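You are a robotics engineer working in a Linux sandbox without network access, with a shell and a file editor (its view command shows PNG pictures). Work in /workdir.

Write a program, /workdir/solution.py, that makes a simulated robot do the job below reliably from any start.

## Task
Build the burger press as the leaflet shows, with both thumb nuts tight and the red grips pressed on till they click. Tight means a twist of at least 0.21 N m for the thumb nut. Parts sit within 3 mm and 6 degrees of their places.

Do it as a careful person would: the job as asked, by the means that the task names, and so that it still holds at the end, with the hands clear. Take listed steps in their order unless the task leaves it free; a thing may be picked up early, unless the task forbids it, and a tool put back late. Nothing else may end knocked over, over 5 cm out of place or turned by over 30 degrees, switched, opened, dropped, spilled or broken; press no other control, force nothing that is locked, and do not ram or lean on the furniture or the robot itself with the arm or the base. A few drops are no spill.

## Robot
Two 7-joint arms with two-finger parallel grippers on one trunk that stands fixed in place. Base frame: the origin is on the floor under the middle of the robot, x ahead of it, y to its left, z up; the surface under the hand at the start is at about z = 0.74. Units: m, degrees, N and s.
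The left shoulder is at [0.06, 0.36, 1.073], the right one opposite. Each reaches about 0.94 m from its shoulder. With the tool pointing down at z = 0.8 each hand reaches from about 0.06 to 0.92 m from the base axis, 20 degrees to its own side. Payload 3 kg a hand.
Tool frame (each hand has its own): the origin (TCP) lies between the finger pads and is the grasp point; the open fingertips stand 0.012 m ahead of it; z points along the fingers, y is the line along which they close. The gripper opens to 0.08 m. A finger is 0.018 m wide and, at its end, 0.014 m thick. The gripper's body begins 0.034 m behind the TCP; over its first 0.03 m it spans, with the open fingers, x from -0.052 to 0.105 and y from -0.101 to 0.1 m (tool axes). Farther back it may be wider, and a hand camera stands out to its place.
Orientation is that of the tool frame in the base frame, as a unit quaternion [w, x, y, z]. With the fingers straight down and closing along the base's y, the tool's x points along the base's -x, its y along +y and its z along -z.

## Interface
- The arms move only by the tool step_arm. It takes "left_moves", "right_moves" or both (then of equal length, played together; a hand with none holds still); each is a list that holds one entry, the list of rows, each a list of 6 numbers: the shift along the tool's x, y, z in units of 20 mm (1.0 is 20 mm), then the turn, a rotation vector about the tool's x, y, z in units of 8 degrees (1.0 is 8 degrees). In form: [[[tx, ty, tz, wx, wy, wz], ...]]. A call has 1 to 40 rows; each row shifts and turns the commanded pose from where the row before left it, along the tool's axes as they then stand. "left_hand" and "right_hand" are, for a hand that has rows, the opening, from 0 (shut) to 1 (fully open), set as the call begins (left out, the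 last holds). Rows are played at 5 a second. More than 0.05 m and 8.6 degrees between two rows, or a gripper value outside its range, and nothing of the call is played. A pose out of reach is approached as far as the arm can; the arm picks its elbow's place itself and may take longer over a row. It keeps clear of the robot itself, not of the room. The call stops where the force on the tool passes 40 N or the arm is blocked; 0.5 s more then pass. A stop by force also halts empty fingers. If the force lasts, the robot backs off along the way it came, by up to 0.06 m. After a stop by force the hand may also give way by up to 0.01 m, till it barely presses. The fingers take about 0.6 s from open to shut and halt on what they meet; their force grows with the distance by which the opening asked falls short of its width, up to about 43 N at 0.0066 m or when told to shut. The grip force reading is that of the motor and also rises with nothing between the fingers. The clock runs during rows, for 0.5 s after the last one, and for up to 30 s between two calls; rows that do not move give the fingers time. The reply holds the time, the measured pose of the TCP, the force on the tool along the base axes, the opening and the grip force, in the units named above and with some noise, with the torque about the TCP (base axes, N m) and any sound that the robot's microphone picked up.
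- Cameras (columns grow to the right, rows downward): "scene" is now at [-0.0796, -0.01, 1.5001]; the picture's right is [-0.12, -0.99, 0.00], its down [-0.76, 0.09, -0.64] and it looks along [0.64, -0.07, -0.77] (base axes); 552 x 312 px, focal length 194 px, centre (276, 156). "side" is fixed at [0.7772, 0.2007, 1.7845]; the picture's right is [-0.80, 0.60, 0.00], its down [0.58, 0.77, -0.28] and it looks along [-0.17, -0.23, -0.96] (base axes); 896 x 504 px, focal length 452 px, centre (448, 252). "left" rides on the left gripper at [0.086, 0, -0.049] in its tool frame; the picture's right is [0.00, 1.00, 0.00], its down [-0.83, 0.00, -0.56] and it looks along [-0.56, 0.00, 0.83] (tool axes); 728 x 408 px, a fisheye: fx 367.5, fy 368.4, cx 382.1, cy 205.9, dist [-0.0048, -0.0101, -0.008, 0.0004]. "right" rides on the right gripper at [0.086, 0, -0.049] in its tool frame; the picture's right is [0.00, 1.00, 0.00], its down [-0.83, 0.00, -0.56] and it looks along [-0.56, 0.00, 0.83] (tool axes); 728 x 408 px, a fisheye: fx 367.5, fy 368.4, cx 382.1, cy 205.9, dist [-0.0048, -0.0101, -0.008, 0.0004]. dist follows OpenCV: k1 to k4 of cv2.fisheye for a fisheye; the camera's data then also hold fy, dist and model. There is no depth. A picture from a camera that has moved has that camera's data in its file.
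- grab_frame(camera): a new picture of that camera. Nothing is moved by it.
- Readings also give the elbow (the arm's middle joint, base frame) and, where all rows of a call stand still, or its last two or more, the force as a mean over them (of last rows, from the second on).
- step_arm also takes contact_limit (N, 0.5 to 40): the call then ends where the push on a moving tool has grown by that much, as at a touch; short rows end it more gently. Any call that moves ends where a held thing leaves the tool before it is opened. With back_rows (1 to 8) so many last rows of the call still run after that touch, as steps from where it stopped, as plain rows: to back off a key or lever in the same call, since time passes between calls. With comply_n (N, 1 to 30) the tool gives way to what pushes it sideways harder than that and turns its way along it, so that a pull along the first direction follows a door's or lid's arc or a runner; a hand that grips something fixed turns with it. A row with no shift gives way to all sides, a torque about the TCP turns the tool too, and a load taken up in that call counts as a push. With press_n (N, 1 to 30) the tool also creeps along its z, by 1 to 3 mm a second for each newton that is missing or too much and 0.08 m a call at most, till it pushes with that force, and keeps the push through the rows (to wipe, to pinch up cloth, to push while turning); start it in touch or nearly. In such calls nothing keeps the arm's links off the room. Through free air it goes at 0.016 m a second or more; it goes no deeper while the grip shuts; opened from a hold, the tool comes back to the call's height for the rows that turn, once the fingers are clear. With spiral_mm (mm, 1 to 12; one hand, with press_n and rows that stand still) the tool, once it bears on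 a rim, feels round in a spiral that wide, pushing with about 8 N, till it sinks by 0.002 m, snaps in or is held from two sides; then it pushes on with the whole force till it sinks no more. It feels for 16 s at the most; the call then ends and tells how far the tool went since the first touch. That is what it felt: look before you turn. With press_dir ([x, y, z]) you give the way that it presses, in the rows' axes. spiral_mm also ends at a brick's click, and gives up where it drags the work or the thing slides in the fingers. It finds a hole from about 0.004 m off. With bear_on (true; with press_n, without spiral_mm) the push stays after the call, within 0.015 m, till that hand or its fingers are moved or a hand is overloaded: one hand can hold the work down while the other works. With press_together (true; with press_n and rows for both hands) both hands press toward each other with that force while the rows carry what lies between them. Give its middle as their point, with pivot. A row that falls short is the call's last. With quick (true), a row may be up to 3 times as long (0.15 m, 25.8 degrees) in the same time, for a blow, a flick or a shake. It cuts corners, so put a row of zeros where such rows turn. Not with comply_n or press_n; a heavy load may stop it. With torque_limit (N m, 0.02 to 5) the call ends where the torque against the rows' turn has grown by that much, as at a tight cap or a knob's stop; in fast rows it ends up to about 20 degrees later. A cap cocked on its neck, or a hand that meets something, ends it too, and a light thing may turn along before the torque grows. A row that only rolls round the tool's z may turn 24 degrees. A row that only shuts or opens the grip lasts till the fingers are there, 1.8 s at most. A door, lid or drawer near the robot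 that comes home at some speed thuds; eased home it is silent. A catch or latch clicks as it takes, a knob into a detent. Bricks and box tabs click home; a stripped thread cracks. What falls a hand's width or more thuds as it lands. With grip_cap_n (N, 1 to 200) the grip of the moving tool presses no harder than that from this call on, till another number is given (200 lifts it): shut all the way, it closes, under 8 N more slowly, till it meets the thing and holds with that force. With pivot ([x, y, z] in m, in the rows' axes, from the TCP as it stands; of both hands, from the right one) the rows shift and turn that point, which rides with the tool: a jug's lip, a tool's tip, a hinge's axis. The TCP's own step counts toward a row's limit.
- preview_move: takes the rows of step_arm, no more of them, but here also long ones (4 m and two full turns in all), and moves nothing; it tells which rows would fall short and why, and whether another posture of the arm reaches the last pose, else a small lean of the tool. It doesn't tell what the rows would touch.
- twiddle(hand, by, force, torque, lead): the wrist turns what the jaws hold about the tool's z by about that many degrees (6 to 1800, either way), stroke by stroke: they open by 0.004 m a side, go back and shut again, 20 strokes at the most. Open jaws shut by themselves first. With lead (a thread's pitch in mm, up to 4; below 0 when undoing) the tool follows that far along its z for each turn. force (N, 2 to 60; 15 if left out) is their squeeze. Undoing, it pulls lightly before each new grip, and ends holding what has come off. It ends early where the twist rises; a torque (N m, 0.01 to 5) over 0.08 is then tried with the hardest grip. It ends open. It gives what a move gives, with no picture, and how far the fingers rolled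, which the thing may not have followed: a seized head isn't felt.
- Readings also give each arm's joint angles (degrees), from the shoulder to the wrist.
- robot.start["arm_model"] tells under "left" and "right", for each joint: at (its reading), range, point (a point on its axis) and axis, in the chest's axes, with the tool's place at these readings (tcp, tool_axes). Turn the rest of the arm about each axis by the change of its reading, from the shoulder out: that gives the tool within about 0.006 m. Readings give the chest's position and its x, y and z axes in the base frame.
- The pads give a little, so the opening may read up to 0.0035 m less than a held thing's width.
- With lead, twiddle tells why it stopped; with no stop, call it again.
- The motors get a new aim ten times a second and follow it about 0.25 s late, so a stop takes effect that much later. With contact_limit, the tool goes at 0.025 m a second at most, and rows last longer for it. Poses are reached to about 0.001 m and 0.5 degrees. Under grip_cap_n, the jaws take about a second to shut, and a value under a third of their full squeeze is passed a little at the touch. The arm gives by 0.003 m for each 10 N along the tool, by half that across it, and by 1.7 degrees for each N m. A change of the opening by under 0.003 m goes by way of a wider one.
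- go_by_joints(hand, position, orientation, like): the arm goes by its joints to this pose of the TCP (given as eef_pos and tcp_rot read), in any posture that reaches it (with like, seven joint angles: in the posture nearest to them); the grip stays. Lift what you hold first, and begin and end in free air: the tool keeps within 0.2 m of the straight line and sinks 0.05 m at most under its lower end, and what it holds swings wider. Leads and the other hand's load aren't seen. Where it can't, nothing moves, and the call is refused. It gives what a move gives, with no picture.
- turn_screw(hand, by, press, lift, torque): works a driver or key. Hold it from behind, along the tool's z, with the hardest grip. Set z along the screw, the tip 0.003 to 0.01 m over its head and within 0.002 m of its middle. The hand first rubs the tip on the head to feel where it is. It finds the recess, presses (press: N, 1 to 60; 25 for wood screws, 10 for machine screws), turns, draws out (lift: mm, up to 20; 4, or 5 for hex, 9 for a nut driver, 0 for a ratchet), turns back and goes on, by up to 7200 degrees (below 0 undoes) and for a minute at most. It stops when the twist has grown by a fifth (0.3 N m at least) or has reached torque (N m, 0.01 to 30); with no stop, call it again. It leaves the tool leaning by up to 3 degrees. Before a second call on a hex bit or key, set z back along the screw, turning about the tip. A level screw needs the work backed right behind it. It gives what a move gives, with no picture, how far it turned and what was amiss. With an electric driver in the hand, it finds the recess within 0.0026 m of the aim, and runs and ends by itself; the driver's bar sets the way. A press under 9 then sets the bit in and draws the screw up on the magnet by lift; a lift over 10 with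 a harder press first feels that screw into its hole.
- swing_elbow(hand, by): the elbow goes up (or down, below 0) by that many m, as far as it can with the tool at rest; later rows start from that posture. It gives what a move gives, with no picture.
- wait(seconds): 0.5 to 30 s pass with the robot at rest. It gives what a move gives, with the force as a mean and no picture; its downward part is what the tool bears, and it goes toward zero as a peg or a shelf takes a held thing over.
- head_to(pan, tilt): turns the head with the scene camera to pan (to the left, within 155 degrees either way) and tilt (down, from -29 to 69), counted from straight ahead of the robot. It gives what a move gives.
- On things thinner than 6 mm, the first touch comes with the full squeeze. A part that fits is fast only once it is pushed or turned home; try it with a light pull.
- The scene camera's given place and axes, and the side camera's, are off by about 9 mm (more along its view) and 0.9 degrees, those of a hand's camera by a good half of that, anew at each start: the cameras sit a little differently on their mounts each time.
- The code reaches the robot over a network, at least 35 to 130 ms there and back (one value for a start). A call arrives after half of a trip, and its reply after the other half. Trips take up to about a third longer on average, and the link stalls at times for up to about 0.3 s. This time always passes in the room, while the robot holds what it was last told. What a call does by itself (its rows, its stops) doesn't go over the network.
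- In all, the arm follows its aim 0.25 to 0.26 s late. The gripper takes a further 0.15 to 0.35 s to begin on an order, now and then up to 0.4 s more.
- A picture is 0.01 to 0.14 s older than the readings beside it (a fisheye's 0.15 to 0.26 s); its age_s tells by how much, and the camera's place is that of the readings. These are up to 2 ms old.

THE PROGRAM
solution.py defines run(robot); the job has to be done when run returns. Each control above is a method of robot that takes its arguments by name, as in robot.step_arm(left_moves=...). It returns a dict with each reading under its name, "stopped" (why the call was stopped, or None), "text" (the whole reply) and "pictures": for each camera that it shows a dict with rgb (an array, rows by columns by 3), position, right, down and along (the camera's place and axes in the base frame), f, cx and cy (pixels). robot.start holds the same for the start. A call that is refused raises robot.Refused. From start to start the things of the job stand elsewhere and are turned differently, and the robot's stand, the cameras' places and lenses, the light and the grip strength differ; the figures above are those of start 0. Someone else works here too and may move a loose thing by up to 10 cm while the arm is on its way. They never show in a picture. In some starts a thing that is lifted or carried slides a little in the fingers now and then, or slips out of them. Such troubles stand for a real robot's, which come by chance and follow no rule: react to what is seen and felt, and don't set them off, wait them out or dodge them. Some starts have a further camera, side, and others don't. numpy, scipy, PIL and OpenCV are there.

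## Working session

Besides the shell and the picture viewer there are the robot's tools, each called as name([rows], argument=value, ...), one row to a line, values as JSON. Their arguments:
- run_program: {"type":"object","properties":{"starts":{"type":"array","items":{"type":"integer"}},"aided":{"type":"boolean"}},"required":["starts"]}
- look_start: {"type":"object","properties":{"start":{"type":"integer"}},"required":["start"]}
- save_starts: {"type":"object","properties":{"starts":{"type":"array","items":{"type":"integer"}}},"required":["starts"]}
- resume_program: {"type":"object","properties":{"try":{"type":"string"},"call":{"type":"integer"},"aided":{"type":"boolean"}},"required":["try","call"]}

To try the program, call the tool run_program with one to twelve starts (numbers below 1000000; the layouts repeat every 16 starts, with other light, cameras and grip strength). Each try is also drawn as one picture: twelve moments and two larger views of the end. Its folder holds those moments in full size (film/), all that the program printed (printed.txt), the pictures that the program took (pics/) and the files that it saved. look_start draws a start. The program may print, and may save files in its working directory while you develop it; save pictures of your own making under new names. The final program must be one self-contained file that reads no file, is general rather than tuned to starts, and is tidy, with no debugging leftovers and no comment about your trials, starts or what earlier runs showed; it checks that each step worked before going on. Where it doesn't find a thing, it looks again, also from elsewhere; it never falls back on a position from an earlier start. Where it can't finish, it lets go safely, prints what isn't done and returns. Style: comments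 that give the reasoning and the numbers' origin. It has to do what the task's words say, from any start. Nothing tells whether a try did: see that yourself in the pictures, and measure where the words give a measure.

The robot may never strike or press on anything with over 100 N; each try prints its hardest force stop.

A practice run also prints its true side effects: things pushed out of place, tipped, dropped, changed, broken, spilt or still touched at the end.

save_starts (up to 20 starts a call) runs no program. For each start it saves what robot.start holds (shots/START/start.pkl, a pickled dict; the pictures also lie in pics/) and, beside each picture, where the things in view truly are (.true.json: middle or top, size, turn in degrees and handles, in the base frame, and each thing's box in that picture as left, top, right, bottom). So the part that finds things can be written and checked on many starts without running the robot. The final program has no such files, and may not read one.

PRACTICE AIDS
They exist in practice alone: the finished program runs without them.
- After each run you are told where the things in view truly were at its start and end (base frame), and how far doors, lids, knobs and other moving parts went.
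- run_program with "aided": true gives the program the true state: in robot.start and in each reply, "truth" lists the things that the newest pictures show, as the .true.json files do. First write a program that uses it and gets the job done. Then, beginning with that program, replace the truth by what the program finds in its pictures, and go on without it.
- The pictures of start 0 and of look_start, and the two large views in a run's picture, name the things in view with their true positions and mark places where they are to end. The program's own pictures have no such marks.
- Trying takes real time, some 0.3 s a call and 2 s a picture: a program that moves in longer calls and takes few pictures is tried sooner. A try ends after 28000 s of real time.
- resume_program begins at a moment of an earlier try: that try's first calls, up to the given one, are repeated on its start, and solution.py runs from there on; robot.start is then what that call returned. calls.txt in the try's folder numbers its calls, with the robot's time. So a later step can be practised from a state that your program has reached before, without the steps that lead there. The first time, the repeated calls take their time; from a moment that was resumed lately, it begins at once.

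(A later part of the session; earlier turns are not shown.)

```bash
cd /workdir; cat src/a_head.py src/b_view.py src/c_shape.py
```

```text
"""Builds the burger press: discs, rings, plungers, tubes, bar, thumb nuts, grips.

The two hand cameras first survey the table, which also calibrates them.  Every part is then
found by fitting its outline to the pictures.  Each is looked at again before it is picked up,
measured in the fingers, set down by touch, and checked in its place afterwards.
Units are metres, newtons and degrees; a pose is a 4 x 4 matrix.
"""
import itertools

import cv2
import numpy as np
from scipy import ndimage
from scipy.optimize import least_squares
from scipy.spatial.transform import Rotation

HANDS = ("left", "right")
X, Y, Z = np.eye(3)


# ---------------------------------------------------------------- poses

def unit(v):
    return v / (np.linalg.norm(v, axis=-1, keepdims=True) + 1e-12)


def turn(axis, degrees):
    return Rotation.from_rotvec(np.radians(degrees) * np.asarray(axis, float)).as_matrix()


def pose_of(position=(0, 0, 0), rotation=np.eye(3)):
    pose = np.eye(4)
    pose[:3, :3], pose[:3, 3] = rotation, position
    return pose


def moved(pose, shift):
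    return pose_of(pose[:3, 3] + shift, pose[:3, :3])


def to_world(pose, points):
    return points @ pose[:3, :3].T + pose[:3, 3]


def to_local(pose, points):
    return (points - pose[:3, 3]) @ pose[:3, :3]


def angle_between(a, b):
    return np.degrees(np.arccos(np.clip(unit(a) @ unit(b), -1, 1)))


def swing(a, b):
    """The smallest rotation that takes direction a to direction b."""
    axis = np.cross(a, b)
    return turn(unit(axis) if np.linalg.norm(axis) > 1e-9 else X, angle_between(a, b))


def heading(degrees):
    return np.array([np.cos(np.radians(degrees)), np.sin(np.radians(degrees)), 0.0])


def distance(a, b):
    return float(np.linalg.norm(a[:3, 3] - b[:3, 3]))


# ---------------------------------------------------------------- pictures

# A hand camera's pose in its tool frame, from the robot's description: it leans in by 34.2 degrees.
CAMERA_ON_TOOL = pose_of([0.086, 0, -0.049], turn(Y, -34.2) @ turn(Z, 90))


class View:
    """A picture from a hand's fisheye camera, with the pose that it was taken from."""

    def __init__(self, picture, reading, hand, mount):
        self.hand = hand
        self.rgb = cv2.GaussianBlur(np.asarray(picture["rgb"], np.uint8), (0, 0), 0.7)
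        self.focal = np.array([picture["f"], picture["fy"]])
        self.centre = np.array([picture["cx"], picture["cy"]])
        self.dist = picture["dist"]
        u, _, vt = np.linalg.svd(np.column_stack([picture[k] for k in ("right", "down", "along")]))
        # The tool's position is exact in the readings; its axes come with more digits in the picture.
        self.tool = pose_of(reading[hand + "_eef_pos"], u @ vt @ CAMERA_ON_TOOL[:3, :3].T)
        self.opening = reading[hand + "_grip_width"]
        self.set_mount(mount)

    def corrected(self, mount):
        """The camera's pose, given its mount's error (shift and rotation vector, camera axes)."""
        return self.tool @ CAMERA_ON_TOOL @ pose_of(mount[:3], Rotation.from_rotvec(mount[3:]).as_matrix())

    def set_mount(self, mount):
        self.pose = self.corrected(mount)
        self.eye = self.pose[:3, 3]
        # Usable pixels: inside the lens's image circle, and not on the hand's own fingers.
        self.usable = np.zeros(self.rgb.shape[:2], np.uint8)
        cv2.circle(self.usable, tuple(int(c) for c in self.centre), int(0.96 * self.focal[0]), 1, -1)
        self.usable[:3] = self.usable[-3:] = self.usable[:, :3] = self.usable[:, -3:] = 0
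        for side in (1, -1):
            finger = [(x, side * (self.opening / 2 + y), z) for x in (-0.011, 0.0095)
                      for z, thick in ((0.0097, 0.018), (-0.008, 0.021), (-0.034, 0.04))
                      for y in (-0.0005, thick)]
            self.hide(to_world(self.tool, np.array(finger)))

    def hide(self, points, margin=3):
        """Marks the pixels that a convex thing with these corner points covers as unusable."""
        hull = cv2.convexHull(np.round(self.project(points)).astype(np.int32))
        cv2.fillConvexPoly(self.usable, hull, 0)
        cv2.polylines(self.usable, [hull], True, 0, margin)

    def distortion(self, theta):
        k, t = self.dist, theta * theta
        return 1 + t * (k[0] + t * (k[1] + t * (k[2] + t * k[3])))

    def project(self, points):
        p = to_local(self.pose, points)
        r = np.hypot(p[..., 0], p[..., 1]) + 1e-9
        theta = np.arctan2(r, p[..., 2])
        scale = theta * self.distortion(np.minimum(theta, 1.4)) / r
        return self.centre + self.focal * scale[..., None] * p[..., :2]

    def rays(self, pixels):
        """Unit directions of these pixels, in the camera's axes."""
        p = (pixels - self.centre) / self.focal
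        r = np.hypot(p[..., 0], p[..., 1]) + 1e-9
        theta = r
        for _ in range(5):
            theta = r / self.distortion(theta)
        return np.concatenate([p * (np.sin(theta) / r)[..., None], np.cos(theta)[..., None]], -1)

    def sees(self, pixels):
        return sample(self.usable, pixels, cv2.INTER_NEAREST) > 0


def sample(image, pixels, mode=cv2.INTER_LINEAR):
    """The image's values at a list or a grid of pixels; zero outside of it."""
    grid = np.asarray(pixels, np.float32)
    shape = grid.shape[:-1] + image.shape[2:]
    if grid.size == 0:
        return np.zeros(shape, image.dtype)
    return cv2.remap(image, grid.reshape(-1, grid.shape[-2], 2), None, mode).reshape(shape)


def calibrate(views):
    """Each hand camera's mount error, from spots that several pictures show.

    The arms' poses are exact, so the error is that which makes the rays of each spot meet.
    """
    sift = cv2.SIFT_create(contrastThreshold=0.006, enable_precise_upscale=True)
    spots = []
    for view in views:
        mask = cv2.erode(view.usable, np.ones((9, 9), np.uint8))
        keys, looks = sift.detectAndCompute(cv2.cvtColor(view.rgb, cv2.COLOR_RGB2GRAY), mask)
        spots.append((view.rays(np.array([k.pt for k in keys]).reshape(-1, 2)), looks))
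    first, second, rays_a, rays_b = [], [], [], []
    for i, j in itertools.combinations(range(len(views)), 2):
        if min(len(spots[i][0]), len(spots[j][0])) < 2:
            continue
        for best, other in cv2.BFMatcher().knnMatch(spots[i][1], spots[j][1], k=2):
            if best.distance < 0.72 * other.distance:
                first.append(i)
                second.append(j)
                rays_a.append(spots[i][0][best.queryIdx])
                rays_b.append(spots[j][0][best.trainIdx])
    first, second, rays_a, rays_b = map(np.array, (first, second, rays_a, rays_b))

    def meet(mounts):
        """For each pair of rays: by how many pixels they miss, and where they come closest."""
        poses = np.array([v.corrected(mounts.reshape(2, 6)[HANDS.index(v.hand)]) for v in views])
        a = np.einsum("nij,nj->ni", poses[first, :3, :3], rays_a)
        b = np.einsum("nij,nj->ni", poses[second, :3, :3], rays_b)
        between = poses[second, :3, 3] - poses[first, :3, 3]
        na, nb = np.cross(between, a), np.cross(between, b)
        miss = (na * b).sum(1) / np.sqrt((na * na + nb * nb).sum(1)) * views[0].focal[0]
        cos = (a * b).sum(1)
        depth = ((a - cos[:, None] * b) * between).sum(1) / (1 - cos * cos + 1e-9)
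        return miss, poses[first, :3, 3] + a * depth[:, None]

    mounts = np.zeros(12)
    spread = np.tile([0.005] * 3 + [0.009] * 3, 2)      # the mounts' stated play: 5 mm, 0.5 degrees
    for gate, scale in ((20, 3.0), (4, 0.7), (1.5, 0.3)):
        miss, place = meet(mounts)
        good = (abs(miss) < gate) & (abs(place[:, 2] - 0.83) < 0.13)
        mounts = least_squares(lambda m: np.r_[meet(m)[0][good], 0.3 * m / spread], mounts,
                               loss="soft_l1", f_scale=scale, x_scale=spread, max_nfev=12).x
    return dict(zip(HANDS, mounts.reshape(2, 6)))


# ---------------------------------------------------------------- the parts' shapes

class Shape:
    """A part as turned solids and a slab; the origin is the middle of its foot, z its axis.

    A solid is (x, profile), with the profile as (radius, height) from the bottom up.  A slab is
    (half length, profile), with half widths for radii.  A mark is a circle on a flat face, such
    as a hole's mouth: (x, radius, height, 1 on top or -1 underneath).  All are in millimetres.
    """

    def __init__(self, solids=(), slab=None, marks=()):
        edges, bands, drums, self.block = [], [], [], None
        for x, profile in solids:
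            x, profile = x / 1000, np.array(profile) / 1000
            normals = self.normals(profile)
            for (r, h), below, above in zip(profile, normals, normals[1:]):
                edges.append(self.edge(*self.circle(x, r), h, below, above, below @ above < 0.6))
            for start, step, normal in zip(profile, np.diff(profile, axis=0), normals[1:]):
                if step[1] > 0:
                    count = int(np.ceil(np.linalg.norm(step) / 0.002))
                    bands += [(x, *(start + step * (k + 0.5) / count), *normal) for k in range(count)]
                    drums.append((x, start[0] + min(step[0], 0), start[1], start[1] + step[1]))
        if slab is not None:
            length, profile = slab[0] / 1000, np.array(slab[1]) / 1000
            normals = self.normals(profile)
            self.block = np.r_[length, profile[1]]
            for (width, h), below, above in zip(profile, normals, normals[1:]):
                outline = self.rectangle(length + width - profile[0, 0], width)
                edges.append(self.edge(*outline, h, below, above, True))
        for x, r, h, facing in marks:
            edges.append(self.edge(*self.circle(x / 1000, r / 1000), h / 1000, (0, facing), (0, facing), True))
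        self.edges = np.vstack(edges)       # rows: point, tangent, the two faces' normals, sharp
        self.bands = np.array(bands).reshape(-1, 5)
        self.drums = np.array(drums).reshape(-1, 4)
        self.corners = self.edges[:, :3]
        self.height = self.corners[:, 2].max()
        self.radius = np.hypot(self.corners[:, 0], self.corners[:, 1]).max()

    @staticmethod
    def normals(profile):
        return np.vstack([[0, -1], unit(np.diff(profile, axis=0)[:, ::-1] * [1, -1]), [0, 1]])

    @staticmethod
    def circle(x, r):
        out = np.array([heading(a) for a in np.linspace(0, 360, max(12, int(r / 0.0003)), False)])
        return out * r + X * x, out

    @staticmethod
    def rectangle(length, width):
        sides = [(out * far + np.cross(Z, out) * t, out)
                 for out, far, half in ((X, length, width), (-X, length, width), (Y, width, length), (-Y, width, length))
                 for t in np.linspace(0.002 - half, half - 0.002, int(half / 0.0015))]
        return np.array(sides).transpose(1, 0, 2)

    @staticmethod
    def edge(points, out, h, below, above, sharp):
        return np.column_stack([points + Z * h, np.cross(Z, out), out * below[0] + Z * below[1],
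                                out * above[0] + Z * above[1], np.full(len(out), sharp)])

    def contour(self, eye):
        """The edges facing an eye: points, tangents, and outward directions (zero if inside)."""
        e = self.edges
        first, second = (((eye - e[:, :3]) * e[:, k:k + 3]).sum(1) > 0 for k in (6, 9))
        outline = first != second
        keep = outline | (first & (e[:, 12] > 0))
        found = [np.column_stack([e[:, :6], (e[:, 6:9] + e[:, 9:12]) * outline[:, None]])[keep]]
        # A turned face's outline runs where its normal is square to the line of sight.
        x, r, h, nr, nz = self.bands.T
        cos = (r + nz / nr * (h - eye[2])) / (np.hypot(eye[0] - x, eye[1]) + 1e-9)
        for side in (1, -1):
            a = np.arctan2(eye[1], eye[0] - x) + side * np.arccos(np.clip(cos, -1, 1))
            c, s = np.cos(a), np.sin(a)
            found.append(np.column_stack([x + r * c, r * s, h, -nz * c, -nz * s, nr,
                                          nr * c, nr * s, nz])[abs(cos) < 1])
        found = np.vstack(found)
        return found[:, :3], found[:, 3:6], found[:, 6:]

    def hides(self, points, eye, grow=-0.0003):
        """Which points lie behind this shape; shrunk a little, it doesn't hide its own edges."""
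        ray = eye - points
        ray = np.where(abs(ray) < 1e-9, 1e-9, ray)
        x, r, low, high = self.drums.T
        px, py, pz = points[:, :1] - x, points[:, 1:2], points[:, 2:]
        a, b = (ray[:, :2] ** 2).sum(1)[:, None], px * ray[:, :1] + py * ray[:, 1:2]
        root = np.sqrt(np.maximum(b * b - a * (px * px + py * py - (r + grow) ** 2), 0))
        t0, t1 = (low - grow - pz) / ray[:, 2:], (high + grow - pz) / ray[:, 2:]
        enter = np.maximum(np.maximum((-b - root) / a, np.minimum(t0, t1)), 0)
        hidden = (enter < np.minimum(np.minimum((root - b) / a, np.maximum(t0, t1)), 1)).any(1)
        if self.block is not None:
            t0 = (self.block * [-1, -1, 0] - grow - points) / ray
            t1 = (self.block + grow - points) / ray
            enter = np.maximum(np.minimum(t0, t1).max(1), 0)
            hidden |= enter < np.minimum(np.maximum(t0, t1).min(1), 1)
        return hidden


# Sizes measured on close pictures and between the fingers.
PEGS, POSTS = (-78, 0, 78), (-125, 125)
PEG, POST = [(6.2, 19), (6.2, 21.5), (4.5, 23.3)], [(3.9, 19), (3.9, 129.3), (2.8, 131)]
SHAPES = {
    "base": Shape([(x, PEG) for x in PEGS] + [(x, POST) for x in POSTS],
                  slab=(145, [(50, 1), (50, 17), (48.2, 19)])),
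    "peg": Shape([(0, PEG)]),
    "post": Shape([(0, POST)]),
    "disc": Shape([(0, [(26, 0), (26, 10.3)])]),
    "ring": Shape([(0, [(29.5, 0), (29.5, 40)])], marks=[(0, 27, 40, 1), (0, 27, 0, -1)]),
    "plunger": Shape([(0, [(26.3, 0), (26.3, 12.5), (5.9, 12.5), (5.9, 89), (4, 93)])]),
    "tube": Shape([(0, [(10, 0), (10, 70)])], marks=[(0, 4.5, 70, 1), (0, 4.5, 0, -1)]),
    "bar": Shape(slab=(145, [(15, 0), (15, 12)]),
                 marks=[(x, 6.5 if x in PEGS else 4.3, h, facing)
                        for x in PEGS + POSTS for h, facing in ((12, 1), (0, -1))]),
    "nut": Shape([(0, [(9, 0), (9, 6), (15.6, 6), (15.6, 18)])], marks=[(0, 4, 18, 1), (0, 4, 0, -1)]),
    "grip": Shape([(0, [(12.5, 0), (12.5, 10), (15.3, 10.5), (17.3, 15), (18, 20), (17.6, 24.3),
                        (15.4, 28), (11, 30.7), (5, 32)])]),
}


class Thing:
    """A part of the kit and where it is believed to be."""

    def __init__(self, kind, pose):
        self.kind, self.shape, self.pose = kind, SHAPES[kind], pose

    @property
    def axis(self):
        return self.pose[:3, 2]

    @property
    def middle(self):
        return self.pose[:3, 3] + self.axis * self.shape.height / 2

    def hides(self, points, eye, **how):
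        return self.shape.hides(to_local(self.pose, points), to_local(self.pose, eye), **how)


# ---------------------------------------------------------------- fitting shapes to pictures

def visible_contour(group, view, others):
    """Rows of point, tangent and outward direction along the group's edges in a view."""
    found = []
    for thing in group:
        points, tangents, outward = thing.shape.contour(to_local(thing.pose, view.eye))
        rotation = thing.pose[:3, :3].T
        found.append(np.hstack([to_world(thing.pose, points), tangents @ rotation, outward @ rotation]))
    found = np.vstack(found)
    # Points closer together than about three pixels would only repeat each other.
    found = found[::max(1, int(np.linalg.norm(group[0].middle - view.eye) / 0.16))]
    found = found[view.sees(view.project(found[:, :3]))]
    for thing in group:
        found = found[~thing.hides(found[:, :3], view.eye)]
    for thing in others:
        if len(found) and thing not in group:
            found = found[~thing.hides(found[:, :3], view.eye, grow=0.0005)]
    return found


def project_across(view, points, directions):
    """The points' pixels, and how far these move for a metre along the directions."""
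    pixels = view.project(np.stack([points, points + 1e-4 * directions]))
    return pixels[0], (pixels[1] - pixels[0]) * 1e4


def find_edges(view, points, tangents, reach):
    """Looks across each contour point, within about reach metres, for an edge in the picture.

    Gives the direction of the search in space, how far off the edge is along it, the edge's
    strength (0 to 1), and the pixels per metre there.
    """
    across = unit(np.cross(tangents, points - view.eye))
    pixels, step = project_across(view, points, across)
    along = unit(project_across(view, points, tangents)[1])
    normal = along[:, ::-1] * [1, -1]
    scale = (step * normal).sum(1)
    normal, scale = normal * np.sign(scale)[:, None], abs(scale) + 1e-6
    window = np.maximum(reach * scale, 1.2)[:, None]
    half = int(min(2 * np.median(window), 30)) + 2
    t = np.arange(-half, half + 1.0)
    line = pixels[:, None] + normal[:, None] * t[:, None]
    colour = sum(sample(view.rgb, line + k * along[:, None]).astype(np.float32) for k in (-1.3, 0, 1.3)) / 3
    # Contrast relative to the brightness, so that edges in shadow count like those in the light.
    slope = np.linalg.norm(colour[:, 2:] - colour[:, :-2], axis=2)
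    contrast = (slope / (colour[:, 1:-1].mean(2) + 50))[:, 1:-1]
    before, here, after = slope[:, :-2], slope[:, 1:-1], slope[:, 2:]
    peak = (here > before) & (here >= after) & view.sees(line[:, 2:-2])
    offset = t[2:-2] + 0.5 * (after - before) / np.maximum(2 * here - before - after, 1e-6) * peak
    strength = peak * contrast ** 2 / (contrast ** 2 + 0.13 ** 2)
    best = np.arange(len(points)), (strength * np.exp(-0.5 * (offset / window) ** 2)).argmax(1)
    return across, offset[best] / scale, strength[best], scale


def edge_equations(view, contour, reach, pivot):
    """Weighted equations for the shift, and the turn about the pivot, that brings edges home."""
    points = contour[:, :3]
    across, offset, strength, scale = find_edges(view, points, contour[:, 3:6], reach)
    doubt = np.maximum(reach, 0.9 / scale)
    weight = np.sqrt(strength) / (1 + (offset / doubt) ** 2) / (0.7 * doubt + 0.0004)
    return np.hstack([across, np.cross(points - pivot, across)]) * weight[:, None], offset * weight


def fit(group, views, others=(), reaches=(0.004, 0.002, 0.001, 0.0005), slack=(0.02, 0.02, 30, 30)):
    """Moves a rigid group of things until their edges lie on those in the views.

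    The slack is how far the present pose may be wrong: sideways, in height (m), in tilt and in
    heading (degrees).  It settles what the views leave open, such as depth in a single picture.
    """
    prior = 1 / np.r_[slack[0], slack[0], slack[1], np.radians([slack[2], slack[2], slack[3]])] ** 2
    total = np.zeros(6)
    for reach in reaches:
        contours = [(v, c) for v in views for c in [visible_contour(group, v, others)] if len(c) > 5]
        for _ in range(3):
            pivot = group[0].middle
            matrix, vector = np.diag(prior), -prior * total
            for view, contour in contours:
                rows, offsets = edge_equations(view, contour, reach, pivot)
                matrix, vector = matrix + rows.T @ rows, vector + rows.T @ offsets
            change = np.linalg.solve(matrix, vector)
            total += change
            rotation = Rotation.from_rotvec(change[3:]).as_matrix()
            step = pose_of(pivot + change[:3] - rotation @ pivot, rotation)
            for thing in group:
                thing.pose = step @ thing.pose
            for _, contour in contours:
                contour[:, :3] = to_world(step, contour[:, :3])
            if np.linalg.norm(change[:3]) + 0.03 * np.linalg.norm(change[3:]) < 0.1 * reach:
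                break


def agreement(group, views, others=()):
    """The share of the group's visible edges that the views confirm; 0 if hardly any are in view."""
    scores = [np.zeros(8)]
    for view in views:
        contour = visible_contour(group, view, others)
        if len(contour) > 5:
            _, offset, strength, scale = find_edges(view, contour[:, :3], contour[:, 3:6], 0.0005)
            scores.append(strength * np.exp(-0.5 * (offset / np.maximum(0.0006, 1 / scale)) ** 2))
    return float(np.concatenate(scores).mean())


def refine_mounts(things, views, mounts):
    """Improves the mounts and the things' poses together, on the things' edges in all views."""
    count = 12 + 6 * len(things)
    for reach in (0.0015, 0.001, 0.0007, 0.0005, 0.0005, 0.0005):
        # Damping holds back what no picture shows, such as a round part's spin.
        matrix, vector = np.diag(np.tile([1e4] * 3 + [30.0] * 3, count // 6)), np.zeros(count)
        for view, (n, thing) in itertools.product(views, enumerate(things)):
            contour = visible_contour([thing], view, neighbours(thing, things))
            if len(contour) > 5:
                rows, offsets = edge_equations(view, contour, reach, thing.middle)
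                about_eye = rows[:, 3:] + np.cross(thing.middle - view.eye, rows[:, :3])
                rows = np.hstack([-rows[:, :3] @ view.pose[:3, :3], -about_eye @ view.pose[:3, :3], rows])
                index = np.r_[np.arange(6) + 6 * HANDS.index(view.hand), np.arange(6) + 12 + 6 * n]
                matrix[np.ix_(index, index)] += rows.T @ rows
                vector[index] += rows.T @ offsets
        changes = np.linalg.solve(matrix, vector).reshape(-1, 6)
        for hand, change in zip(HANDS, changes):
            mounts[hand] = mounts[hand] + change
        for view in views:
            view.set_mount(mounts[view.hand])
        for thing, change in zip(things, changes[2:]):
            rotation = Rotation.from_rotvec(change[3:]).as_matrix()
            thing.pose = pose_of(thing.middle + change[:3] - rotation @ thing.middle, rotation) @ thing.pose


def neighbours(thing, things):
    """The things near enough to hide some of this one."""
    return [t for t in things if t is not thing
            and np.linalg.norm(t.middle - thing.middle) < t.shape.radius + thing.shape.radius + 0.06]
```

```bash
cd /workdir; cat src/d_table.py src/e_find.py
```

```text
# ---------------------------------------------------------------- colours, mat and clutter

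TABLE_Z, MAT_Z = 0.74, 0.75     # the table as the task gives it; the mat on it is 10 mm thick
OTHER, WOOD, MAT, GREEN, RED, PALE, DIM, DARK = range(8)
CELL = 0.003                    # of the maps, which cover all that the arms can reach
GRID = np.stack(np.meshgrid(np.arange(0.30, 1.08, CELL), np.arange(-0.85, 0.65, CELL), indexing="ij"), -1)


def tones(rgb):
    """Redness, blueness and brightness as logarithms, so that a colour cast only shifts them."""
    c = np.log(rgb.astype(np.float32) + 6)
    return np.stack([c[..., 0] - c[..., 1], c[..., 2] - c[..., 1], c.mean(-1)], -1)


def wood_tone(views):
    """The table's tone in one camera's views: the reference for all other colours."""
    seen = []
    for view in views:
        pixels = view.project(grid_at(TABLE_Z)[10:200:5, 80:420:5])
        seen.append(tones(sample(view.rgb, pixels)[view.sees(pixels)]))
    seen = np.vstack(seen)
    return np.median(seen[(seen[:, 0] > 0.03) & (seen[:, 0] < 0.35) & (seen[:, 1] < -0.15)], axis=0)


def classify(view, wood):
    """Gives each pixel a colour class; the bounds lie midway between the materials' tones."""
    red, blue, light = np.moveaxis(tones(view.rgb) - wood, -1, 0)
    grey = (abs(red + 0.55 * blue) < 0.1) & (blue > 0.09) & (blue < 0.39)
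    tests = {WOOD: (abs(red - 0.015) < 0.065) & (abs(blue + 0.02) < 0.09),
             MAT: (abs(red + 0.4) < 0.11) & (abs(blue - 0.52) < 0.11),
             GREEN: (red < -0.14) & (blue < -0.1),
             RED: (red > 0.22) & (blue > -0.02),
             PALE: grey & (light > -0.3),
             DIM: grey & (light > -0.75),
             DARK: grey}
    view.classes = np.select(list(tests.values()), list(tests), OTHER).astype(np.uint8)


def grid_at(z):
    return np.dstack([GRID, np.full(GRID.shape[:2], z)])


def overlay_views(views, points, measure):
    """The mean of measure(view, pixels) over the views that show each point; near views count most."""
    total, weights = 0, 1e-3
    for view in views:
        pixels = view.project(points)
        weight = (view.sees(pixels) * (0.3 / np.linalg.norm(points - view.eye, axis=-1)) ** 3)[..., None]
        total, weights = total + weight * measure(view, pixels), weights + weight
    return (total / (weights + 0.02)).astype(np.float32)


def class_shares(views, points):
    """For each point and colour class, the share of the views in which it has that colour."""
    return overlay_views(views, points, lambda view, pixels:
                         sample(view.classes, pixels, cv2.INTER_NEAREST)[..., None] == np.arange(8))


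def footprints(things):
    """The cells of the map that these things cover."""
    covered = np.zeros(GRID.shape[:2], np.uint8)
    for thing in things:
        cells = np.round((to_world(thing.pose, thing.shape.corners)[:, :2] - GRID[0, 0]) / CELL)
        cv2.fillConvexPoly(covered, cv2.convexHull(cells[:, ::-1].astype(np.int32)), 1)
    return covered > 0


def round_kernel(radius):
    size = 2 * int(round(radius / CELL)) + 1
    return cv2.getStructuringElement(cv2.MORPH_ELLIPSE, (size, size))


class Table:
    """The mat's outline, and the bins, leaflet and walls that the hands have to keep off."""

    def __init__(self, views):
        blue = (class_shares(views, grid_at(MAT_Z))[..., MAT] > 0.5).astype(np.uint8)
        labels, _ = ndimage.label(cv2.morphologyEx(blue, cv2.MORPH_OPEN, round_kernel(0.006)))
        sizes = np.bincount(labels.ravel())[1:]
        points = GRID[np.isin(labels, 1 + np.flatnonzero(sizes > 0.15 * sizes.max()))]
        middle, size, angle = cv2.minAreaRect(points.astype(np.float32))
        self.mat, self.mat_half = pose_of([*middle, 0], turn(Z, angle)), np.array(size) / 2
        self.clutter, self.depth = np.zeros((0, 3)), np.zeros(GRID.shape[:2])

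    def off_mat(self, points):
        """How far points lie outside the mat's edge; negative on the mat."""
        return (abs(to_local(self.mat, points)[..., :2]) - self.mat_half).max(-1)

    def level(self, points):
        return np.where(self.off_mat(points) < 0, MAT_Z, TABLE_Z)

    def rest(self, kind, middle, rotation):
        """A thing turned this way, with its middle over that point, let down until it touches."""
        shape = SHAPES[kind]
        pose = pose_of(middle - rotation[:, 2] * shape.height / 2, rotation)
        corners = to_world(pose, shape.corners)
        return Thing(kind, moved(pose, Z * (self.level(corners) - corners[:, 2]).max()))

    def map_clutter(self, views, things):
        """Clutter stands wherever no view shows the bare table and no part of the kit is."""
        ground = grid_at(TABLE_Z + 0.005)
        bare = sum((sample(view.classes, pixels, cv2.INTER_NEAREST) == WOOD) & view.sees(pixels)
                   for view in views for pixels in [view.project(ground)]) > 0
        covered = (~bare & (self.off_mat(ground) > CELL)).astype(np.uint8)
        covered[footprints(things)] = 0
        self.depth = ndimage.distance_transform_edt(
            cv2.morphologyEx(covered, cv2.MORPH_OPEN, round_kernel(0.021))) * CELL
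        # One profile covers both kinds of clutter: the bins' walls are 0.07 m high, and the
        # leaflet leans back at about 55 degrees.
        top = np.dstack([GRID, TABLE_Z + np.maximum(0.07, 1.45 * self.depth)])
        stands = (self.depth > 0) & (GRID[..., 0] > 0.42)       # nearer than that, the table just ends
        border = top[stands & (self.depth < 1.2 * CELL)][::2]
        inside = top[::4, ::4][(stands & (self.depth < 0.2))[::4, ::4]]
        self.clutter = np.vstack([inside] + [border - Z * drop for drop in np.arange(0, 0.06, 0.012)])


# ---------------------------------------------------------------- finding the parts

KIT = {"base": 1, "bar": 1, "disc": 3, "grip": 3, "plunger": 3, "tube": 2, "nut": 2, "ring": 3}
# The rings mirror whatever is around them, so they have no colour and are told by their edges.
COLOUR = {"base": [PALE, DIM], "bar": [DARK], "disc": [GREEN], "grip": [RED], "plunger": [PALE, DIM],
          "tube": [PALE, DIM], "nut": [DIM, DARK]}
# The tilts at which a part can come to rest, apart from upright or astride the mat's edge.
FALLEN = {"disc": (90,), "grip": (73, 139), "plunger": (104,), "tube": (90,), "nut": (40, 90, 180), "ring": (90,)}
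ENDS_ALIKE = ("ring", "tube", "bar")
CREDIBLE = 0.4                  # a true fit scores 0.5 to 0.8, a false one under 0.3


def colour_match(thing, views, others):
    """How well the thing's outline parts its own colour from what lies around it (0 to 1)."""
    scores = [np.zeros(4)]
    for view in views:
        contour = visible_contour([thing], view, others)
        contour = contour[np.abs(contour[:, 6:]).sum(1) > 0]
        if len(contour) > 5:
            across = unit(np.cross(contour[:, 3:6], contour[:, :3] - view.eye))
            out = across * np.sign((across * contour[:, 6:]).sum(1))[:, None]
            pixels = view.project(np.stack([contour[:, :3] - 0.0028 * out, contour[:, :3] + 0.004 * out]))
            inner, outer = np.isin(sample(view.classes, pixels, cv2.INTER_NEAREST), COLOUR[thing.kind])
            scores.append(inner & ~outer)
    return float(np.concatenate(scores).mean())


def credibility(thing, views, others):
    edges = agreement([thing], views, others)
    return np.sqrt(edges * colour_match(thing, views, others)) if thing.kind in COLOUR else edges


def best_views(point, views, count=7):
    showing = [v for v in views if v.sees(v.project(point[None]))[0]]
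    return sorted(showing, key=lambda v: np.linalg.norm(v.eye - point))[:count]


def stencil(inside, around):
    """A filter that answers where the inside is filled and the ground around it is not."""
    return (inside / inside.sum() - around / around.sum()).astype(np.float32)


def peaks(response, count):
    top = (response == ndimage.maximum_filter(response, 9)) & (response > 0.05)
    return [tuple(cell) for cell in np.argwhere(top)[np.argsort(-response[top])[:count]]]


def brightness(view, pixels):
    return tones(sample(view.rgb, pixels))[..., 2:]


def rim_light(view, pixels):
    """How much a pixel stands out as a thin line, as a ring's rim does."""
    grey = np.log(cv2.cvtColor(view.rgb, cv2.COLOR_RGB2GRAY).astype(np.float32) + 20)
    ridge = np.abs(grey - cv2.GaussianBlur(grey, (0, 0), 2))
    return sample(cv2.GaussianBlur(np.minimum(ridge / 0.1, 1), (0, 0), 1.5), pixels)[..., None]


# What gives a round part away from above: the height, what to measure there (None for the part's
# colour), and the inner and outer radius of the spot.  Standing parts first, then fallen ones.
SIGNS = {"disc": [(0.757, None, 0, 0.024), (0.77, None, 0, 0.008)],
         "grip": [(0.767, None, 0, 0.016)],
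         "nut": [(0.762, None, 0, 0.013)],
         "plunger": [(0.758, None, 0, 0.024), (0.77, None, 0, 0.009)],
         "tube": [(0.82, brightness, 0.004, 0.01), (0.81, brightness, 0.004, 0.01), (0.755, None, 0, 0.009)],
         "ring": [(0.79, rim_light, 0.025, 0.031), (0.78, rim_light, 0.025, 0.031), (0.77, rim_light, 0, 0.025)]}


def long_guesses(kind, views, table, allowed):
    """Groups of rough poses of the base or the bar, one group for each likely place."""
    shares = class_shares(views, grid_at(0.762))
    filled = shares[..., DARK] if kind == "bar" else 1 - shares[..., [WOOD, MAT]].sum(-1)
    offsets = np.dstack(np.mgrid[-56:57, -56:57]) * CELL
    angles, responses = np.arange(0, 180, 4), []
    for angle in angles:
        outside = (abs(offsets @ turn(Z, angle)[:2, :2]) - SHAPES[kind].block[:2]).max(-1)
        responses.append(cv2.filter2D(filled, -1, stencil(outside < 0, (outside > 0.003) & (outside < 0.018))))
    for cell in peaks(np.max(responses, 0) * allowed, 3):
        flat = turn(Z, angles[np.argmax([response[cell] for response in responses])])
        rotations = [flat, flat @ turn(X, 90)] if kind == "bar" else [flat]
        yield [table.rest(kind, np.r_[GRID[cell], 0], rotation) for rotation in rotations]


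def round_guesses(kind, views, table, allowed):
    """Groups of rough poses of a round part, one group for each likely place."""
    radius, tried = np.hypot(*np.mgrid[-16:17, -16:17]) * CELL, []
    for z, measure, inner, outer in SIGNS[kind]:
        if measure is None:
            filled = class_shares(views, grid_at(z))[..., COLOUR[kind]].sum(-1)
        else:
            filled = overlay_views(views, grid_at(z), measure)[..., 0]
        spot = (radius >= inner) & (radius < outer)
        response = cv2.filter2D(filled, -1, stencil(spot, abs(radius - outer - 0.01) < 0.005))
        if inner:
            hollow = cv2.filter2D(filled, -1, stencil(spot, (radius < 0.8 * inner) & (radius > inner - 0.012)))
            response = np.minimum(response, hollow)
        else:
            response = cv2.GaussianBlur(response, (0, 0), 1.5)
        for cell in peaks(response * allowed, KIT[kind] + 3):
            point = np.r_[GRID[cell], 0]
            if all(np.linalg.norm(point - p) > 0.008 for p in tried):
                tried.append(point)
                yield resting_poses(kind, point, table)


def resting_poses(kind, point, table):
    """All the ways in which such a part might stand or lie at this point."""
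    rotations = [np.eye(3)]
    if -0.005 < table.off_mat(point) < 0.03:
        local = to_local(table.mat, point)
        side = np.argmax(abs(local[:2]) - table.mat_half)
        rotations.append(turn(np.cross(Z, table.mat[:3, side] * np.sign(local[side])), 16))
    for tilt in FALLEN[kind]:
        arc = 1 if tilt == 180 else 180 if kind in ENDS_ALIKE else 360
        rotations += [turn(heading(angle), tilt) for angle in np.arange(0, arc, arc // 8 + 1)]
    # What shows of a plunger is its foot, 0.04 m from its middle; of a tube, any piece of its length.
    shifts = {"plunger": (0.04,), "tube": (-0.018, 0, 0.018)}.get(kind, (0,))
    return [table.rest(kind, point + shift * rotation[:, 2], rotation) for rotation in rotations
            for shift in (shifts if rotation[2, 2] < 1 else shifts[:1])]


def overlap(a, b):
    """Whether two things would be in the same place."""
    if b.shape.block is not None:
        a, b = b, a
    if a.shape.block is not None:
        return bool((abs(to_local(a.pose, b.middle) - Z * 0.01) < a.shape.block + [0, 0, 0.004]).all())
    return np.linalg.norm((a.middle - b.middle)[:2]) < 0.65 * (a.shape.radius + b.shape.radius)


def rests(thing, table):
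    """Whether a fitted thing touches the table or the mat, rather than floats or is sunk."""
    corners = to_world(thing.pose, thing.shape.corners)
    return TABLE_Z - 0.005 < corners[:, 2].min() and (corners[:, 2] - table.level(corners)).min() < 0.005


def settle(thing, views, others, table):
    """Sets a thing exactly upright on the table or the mat, unless the views speak against that."""
    if thing.kind in ENDS_ALIKE and thing.axis[2] < 0:
        thing.pose = thing.pose @ pose_of(Z * thing.shape.height, turn(X, 180))
    foot, tilt, corners = thing.pose[:3, 3], angle_between(thing.axis, Z), thing.shape.corners
    low = to_world(thing.pose, corners[corners[:, 2] < 0.009])
    astride = table.off_mat(low).min() < 0.002 and table.off_mat(low).max() > -0.002
    if tilt < (20 if not astride else 0.6 if thing.shape.block is not None else 6):
        level = min((TABLE_Z, MAT_Z), key=lambda z: abs(z - foot[2])) if astride else table.level(foot)
        upright = Thing(thing.kind, pose_of([*thing.middle[:2], level], swing(thing.axis, Z) @ thing.pose[:3, :3]))
        fit([upright], views, others, (0.002, 0.001, 0.0005), (0.02, 1e-5, 0.01, 10))
        if agreement([upright], views, others) > 0.85 * agreement([thing], views, others):
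            thing.pose = upright.pose


def find(kind, count, views, table, known, near=None):
    """Up to count parts of a kind that aren't among the known things, the most credible first."""
    allowed = (table.depth < 0.015) & ~footprints(known)
    if near is not None:
        allowed &= np.linalg.norm(GRID - near[:2], axis=-1) < 0.16
    scored = []
    for group in (round_guesses if kind in SIGNS else long_guesses)(kind, views, table, allowed):
        close, others = best_views(group[0].middle, views), neighbours(group[0], known)
        for thing in group:
            fit([thing], close[:4], reaches=(0.005,))
        group.sort(key=lambda thing: -credibility(thing, close[:4], ()))
        for thing in group[:3]:
            fit([thing], close, others)
            if rests(thing, table) and not any(overlap(thing, other) for other in known):
                scored.append((credibility(thing, close, others), thing, close, others))
    found = []
    for score, thing, close, others in sorted(scored, key=lambda entry: -entry[0]):
        if score > CREDIBLE and len(found) < count and not any(overlap(thing, other) for other in found):
            settle(thing, close, others, table)
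            thing.score = score
            found.append(thing)
    return found
```

```bash
cd /workdir; cat dev/data.py dev/lib1.py dev/kin.py dev/e8.py dev/all11.sh dev/t11.py dev/t12.py
```

```text
import pickle,glob,json,os,sys,time
def load(*names):
    g={}
    src=''.join(open(f).read() for f in sorted(glob.glob('/workdir/src/*.py')) if not names or os.path.basename(f)[0] in names[0])
    open('/tmp/_lib.py','w').write(src); exec(compile(src,'/tmp/_lib.py','exec'),g); return g
def folder(s): return glob.glob(f'/workdir/runs/0[01][09]_start{s}')[0]
def survey(g,s,cal=True):
    import numpy as np
    f=folder(s); V=[]
    m=pickle.load(open(f+'/mount2.pkl','rb')) if cal and os.path.exists(f+'/mount.pkl') else {h:np.zeros(6) for h in('left','right')}
    for i in range(7):
        for h in('left','right'):
            p=pickle.load(open(f'{f}/s{i}_{h}.pkl','rb')); V.append(g['View'](p,p['reading'],h,m[h]))
    return V,json.load(open(f+'/truth.json'))
KIND={'press base':'base','mould disc':'disc','mould ring':'ring','plunger':'plunger','bridge bar':'bar','spacer tube':'tube','palm grip':'grip'}
def from_truth(g,t):
    k=KIND[t['name']]; import numpy as np
    R=g['turn']([0,0,1],t['yaw']); return g['Thing'](k,g['pose_of'](np.array(t['centre'])-R[:,2]*g['SHAPES'][k].height/2,R))
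def overlay(g,view,things,zoom=3,box=None,others=None,size=None):
    import cv2,numpy as np
    if box is None:
        u=view.project(np.vstack([g['to_world'](t.pose,t.shape.corners) for t in things])); c=(u.min(0)+u.max(0))/2; r=(u.max(0)-u.min(0)).max()/2*1.25+3; box=(c[0]-r,c[1]-r,2*r,2*r)
    if size: zoom=size/box[2]
    W,H=int(round(box[2]*zoom)),int(round(box[3]*zoom))
    im=cv2.warpAffine(view.rgb,np.array([[zoom,0,-box[0]*zoom],[0,zoom,-box[1]*zoom]]),(W,H),flags=cv2.INTER_CUBIC)
    for t in things:
        c=g['visible_contour']([t],view,others or things)
        for p in (view.project(c[:,:3])-box[:2])*zoom: cv2.circle(im,(int(p[0]*16),int(p[1]*16)),14,(255,0,255) if t.kind!='grip' else (0,255,0),-1,cv2.LINE_AA,4)
    return im[::-1,::-1]
def sheet(ims,cols,out='/workdir/view/a.png'):
    import numpy as np; from PIL import Image
    w=max(i.shape[1] for i in ims); h=max(i.shape[0] for i in ims); W=Image.new('RGB',(w*cols,h*((len(ims)+cols-1)//cols)))
    for k,i in enumerate(ims): W.paste(Image.fromarray(np.ascontiguousarray(i)),((k%cols)*w,(k//cols)*h))
    W.save(out)
def old(g,f,h):
    import numpy as np
    M={'left':[.99,1.46,-1.28,-.39,.11,-.28],'right':[2.26,-2.94,1.81,.34,-.05,.58]}[h]; m=np.r_[np.array(M[:3])/1e3,np.radians(M[3:])]
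    p=pickle.load(open('/workdir/runs/'+f+'.pkl','rb')); R=np.c_[p['right'],p['down'],p['along']]@g['CAMERA_ON_TOOL'][:3,:3].T
    return lambda w: g['View'](p,{h+'_eef_pos':p['position']-R@[.086,0,-.049],h+'_grip_width':w},h,m)
import numpy as np, cv2, pickle, time
from scipy.spatial.transform import Rotation as Rot
from PIL import Image
DOWN=np.array([[-1.,0,0],[0,1,0],[0,0,-1]])
def q2R(q): return Rot.from_quat([q[1],q[2],q[3],q[0]]).as_matrix()
def Rz(a): return Rot.from_euler('z',a,degrees=True).as_matrix()
def Ry(a): return Rot.from_euler('y',a,degrees=True).as_matrix()
def T(yaw,tilt=0): return Rz(yaw)@Ry(-tilt)@DOWN
LOG=open('log.txt','w')
def log(*a): print(*a,file=LOG,flush=True)
KNOWN=('time_s','left_','right_','chest','head')
class Arm:
    def __init__(s,robot,h):
        s.r=robot; s.h=h; s.last=robot.start; s.cp,s.cR=s.pose()
    def pose(s): return np.array(s.last[s.h+'_eef_pos']), q2R(s.last[s.h+'_tcp_rot'])
    def rep(s,tag,p=None):
        L=s.last; h=s.h; p1,R1=s.pose()
        extra=[l for l in L['text'].split('\n') if not l.startswith(KNOWN) and 'joints allow' not in l]
        log(tag,L['time_s'],np.round(p1,4),'' if p is None else np.round((p1-p)*1000,1),'F',L[h+'_ft_force'],'M',L[h+'_torque'],'w',L[h+'_grip_width'],L[h+'_grasp_force'],'j7',L[h+'_joint angles'][6],' | '.join(extra))
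    def go(s,p=None,R=None,grip=None,step=0.045,hold=0,tag=None,**kw):
        p=s.cp if p is None else np.array(p,float); R=s.cR if R is None else R
        rv=Rot.from_matrix(s.cR.T@R).as_rotvec()
        n=max(1,int(np.ceil(max(np.linalg.norm(p-s.cp)/step,np.degrees(np.linalg.norm(rv))/8.3))))
        rows=[[float(v) for v in np.r_[(s.cR@Rot.from_rotvec(rv*i/n).as_matrix()).T@(p-s.cp)/n/0.02,np.degrees(rv)/n/8]] for i in range(n)]+[[0]*6]*hold
        a={s.h+'_moves':[rows]}
        if grip is not None: a[s.h+'_hand']=min(1,grip/0.08)
        s.last=s.r.step_arm(**a,**kw)
        p1,R1=s.pose()
        if s.last['stopped'] or 'press_n' in kw or 'comply_n' in kw or np.linalg.norm(p1-p)>0.005: s.cp,s.cR=p1,R1
        else: s.cp=p+0.3*(p1-p); s.cR=R@Rot.from_rotvec(0.3*Rot.from_matrix(R.T@R1).as_rotvec()).as_matrix()
        if tag: s.rep(tag,p)
        return s.last
    def up(s,z,**kw): return s.go([s.cp[0],s.cp[1],z],**kw)
    def call(s,name,tag,**kw):
        s.last=getattr(s.r,name)(**kw); s.cp,s.cR=s.pose(); s.rep(tag)
    def shot(s,name,cam=None):
        s.last=s.r.wait(seconds=0.5)
        r=s.r.grab_frame(camera=cam or s.h); pic=r['pictures'][cam or s.h]; d=dict(pic); d['reading']={k:v for k,v in r.items() if k!='pictures'}
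        pickle.dump(d,open(name+'.pkl','wb')); Image.fromarray(pic['rgb']).save(name+'.png')
        return r
    def pick(s,p,R,w,name,Z=0.93):
        s.up(Z); s.go([p[0],p[1],Z],R,grip=w); s.go([p[0],p[1],p[2]+0.06],R); s.shot(name+'_pre')
        s.go(p,R,step=0.02,tag=name+' down'); s.go(grip=0,hold=3,tag=name+' shut'); s.up(Z,tag=name+' up')
    def put(s,p,R,w,name,above=0.02,Z=0.93,lim=6):
        s.go([p[0],p[1],Z],R); s.go([p[0],p[1],p[2]+above],R,tag=name+' above'); s.shot(name+'_above')
        s.go([p[0],p[1],p[2]-0.004],R,step=0.004,contact_limit=lim,tag=name+' in')
        if s.pose()[0][2]>p[2]+0.0018:
            s.go(hold=2,press_n=10,spiral_mm=4,tag=name+' spiral')
        s.go(grip=w,hold=3,tag=name+' open'); s.up(Z); s.shot(name+'_after')
SHOULDER={'left':np.array([0.06,0.36,1.073]),'right':np.array([0.06,-0.36,1.073])}
def unit(v): return v/(np.linalg.norm(v,axis=-1,keepdims=True)+1e-12)
def posture(h,p,R):
    S=SHOULDER[h]; z=R[:,2]; F=p-0.207*z; f=unit(F-S)
    for _ in range(6):
        u=unit(f-z*(f@z)); W=F-0.088*u; d=np.linalg.norm(W-S); e=(W-S)/d
        up=unit(np.array([0,0,1.])-e*e[2])
        a=np.arccos(np.clip((0.3928**2+d*d-0.3266**2)/(2*0.3928*d),-1,1))+np.radians(12.1)
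        f=e*np.cos(a)-up*np.sin(a)
    j6=np.degrees(np.arccos(f@z)); j7=np.degrees(np.arctan2(u@R[:,1],-u@R[:,0]))*(-1 if h=='left' else 1)
    j7=(j7+225)%360-225
    return d,j6,j7
CAMAX=np.array([-0.562,0,0.827])
def campose(c,yaw,look):
    R=T(yaw,look-34.2); return np.array(c)-R@np.array([0.086,0,-0.049]),R
SURVEY=[dict(left=((0.38,0.26,1.10),0,28),right=((0.38,-0.20,1.10),0,28)),
        dict(left=((0.42,0.00,1.08),0,22),right=((0.42,-0.52,1.08),0,22)),
        dict(left=((0.62,0.20,1.09),-10,12),right=((0.62,-0.30,1.09),10,12)),
        dict(left=((0.60,0.36,1.06),-75,30),right=((0.60,-0.56,1.06),75,30)),
        dict(left=((0.76,0.22,1.10),-140,8),right=((0.78,-0.48,1.10),140,8)),
        dict(left=((0.66,0.30,1.04),-150,40),right=((0.78,-0.17,1.10),150,8)),
        dict(left=((0.60,-0.02,1.06),-100,10),right=((0.58,-0.50,1.04),120,35))]
def rows_to(a,p,R,n):
    rv=Rot.from_matrix(a.cR.T@R).as_rotvec()
    return [[float(v) for v in np.r_[(a.cR@Rot.from_rotvec(rv*i/n).as_matrix()).T@(p-a.cp)/n/0.02,np.degrees(rv)/n/8]] for i in range(n)]
def run(robot):
    A={h:Arm(robot,h) for h in('left','right')}
    json.dump(robot.start['truth'],open('truth.json','w'))
    for i,sv in enumerate(SURVEY):
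        tg={h:campose(*sv[h]) for h in A}
        n=max(int(np.ceil(max(np.linalg.norm(p-A[h].cp)/0.045,np.degrees(Rot.from_matrix(A[h].cR.T@R).magnitude())/8.3))) for h,(p,R) in tg.items())
        r=robot.step_arm(**{h+'_moves':[rows_to(A[h],*tg[h],n)+[[0]*6]*3] for h in A})
        for h,a in A.items():
            a.last=r; a.cp,a.cR=tg[h]; p,R=a.pose()
            log(i,h,r['time_s'],r['stopped'],np.round((p-a.cp)*1000,1),np.round(posture(h,*tg[h]),2),r[h+'_joint angles'])
            if np.linalg.norm(p-a.cp)>0.006: a.cp,a.cR=p,R
            g=robot.grab_frame(camera=h); d=dict(g['pictures'][h]); d['reading']={k:v for k,v in g.items() if k not in('pictures','truth')}
            pickle.dump(d,open(f's{i}_{h}.pkl','wb'))
    a=A['right']
    a.go([.6,-.4,1.0],T(0))
    for x in(.84,.85,.855,.86,.865):
        r=robot.preview_move(right_moves=[rows_to(a,np.array([x,-.36,.7635]),T(0),2)]); log(x,np.round(posture('right',np.array([x,-.36,.7635]),T(0)),3),{k:v for k,v in r.items() if k!='pictures' and k!='truth'})
cd /workdir/dev; export OMP_NUM_THREADS=1 OPENBLAS_NUM_THREADS=1; (python3 t11.py 16 17 18 19 20 21 22 23 > /tmp/o1 & sleep 1; python3 t11.py 24 25 26 27 28 29 30 31 >/tmp/o2; wait; cat /tmp/o1 /tmp/o2)
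from data import *
g=load(); globals().update(g); np.set_printoptions(suppress=True,linewidth=200)
g['CREDIBLE']=0.1
import types
for s in map(int,sys.argv[1:]):
    V,T=survey(g,s); t0=time.time(); m=pickle.load(open(folder(s)+'/mount.pkl','rb'))
    for v in V: v.set_mount(m[v.hand])
    for h in HANDS:
        w=wood_tone([v for v in V if v.hand==h])
        for v in V:
            if v.hand==h: classify(v,w)
    tb=Table(V); known=[]; extra=[]; o=''
    for k,n in KIT.items():
        if k=='disc': tb.map_clutter(V,known)
        f=find.__call__(k,n+1,V,tb,known); known+=f[:n]; extra+=f[n:]; o+=f' {k}'
        for i,t in enumerate(f):
            tr=[x for x in T if KIND[x['name']]==k]; e=min(tr,key=lambda x:np.linalg.norm(t.middle-x['centre'])) if tr else None
            tl=angle_between(t.axis,Z); bad=e and (np.linalg.norm(t.middle-e['centre'])>.003 or min(abs(tl-e['tilt']),abs(180-tl-e['tilt']))>4)
            o+=(f' ({t.score:.2f})' if i>=n else f' {t.score:.2f}'+(f'/{tl:.0f}' if tl>.1 else '')+(f"!{np.round((t.middle-e['centre'])*1e3)}t{e['tilt']}" if bad else '')).replace('0.','.')
        if len(f)<n: o+=' MISSING'
    print(s,f'{time.time()-t0:.0f}s',o,flush=True); pickle.dump([(t.kind,t.pose) for t in known+extra],open(folder(s)+'/found.pkl','wb'))
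from data import *
g=load(); globals().update(g); np.set_printoptions(suppress=True,linewidth=200)
ims=[]
for a in sys.argv[1:]:
    s,k,i=a.split(':'); V,T=survey(g,int(s)); F=[Thing(*x) for x in pickle.load(open(folder(int(s))+'/found.pkl','rb'))]
    t=[t for t in F if t.kind==k][int(i)] if i.isdigit() else from_truth(g,[x for x in T if KIND[x['name']]==k][int(i[1:])])
    print(a,np.round(t.middle,3),np.round(t.axis,2))
    vs=best_views(t.middle,V,7); ims+=[overlay(g,v,[t],size=230) for v in vs]+[np.zeros((230,230,3),np.uint8)]*(7-len(vs))
sheet(ims,7)
```

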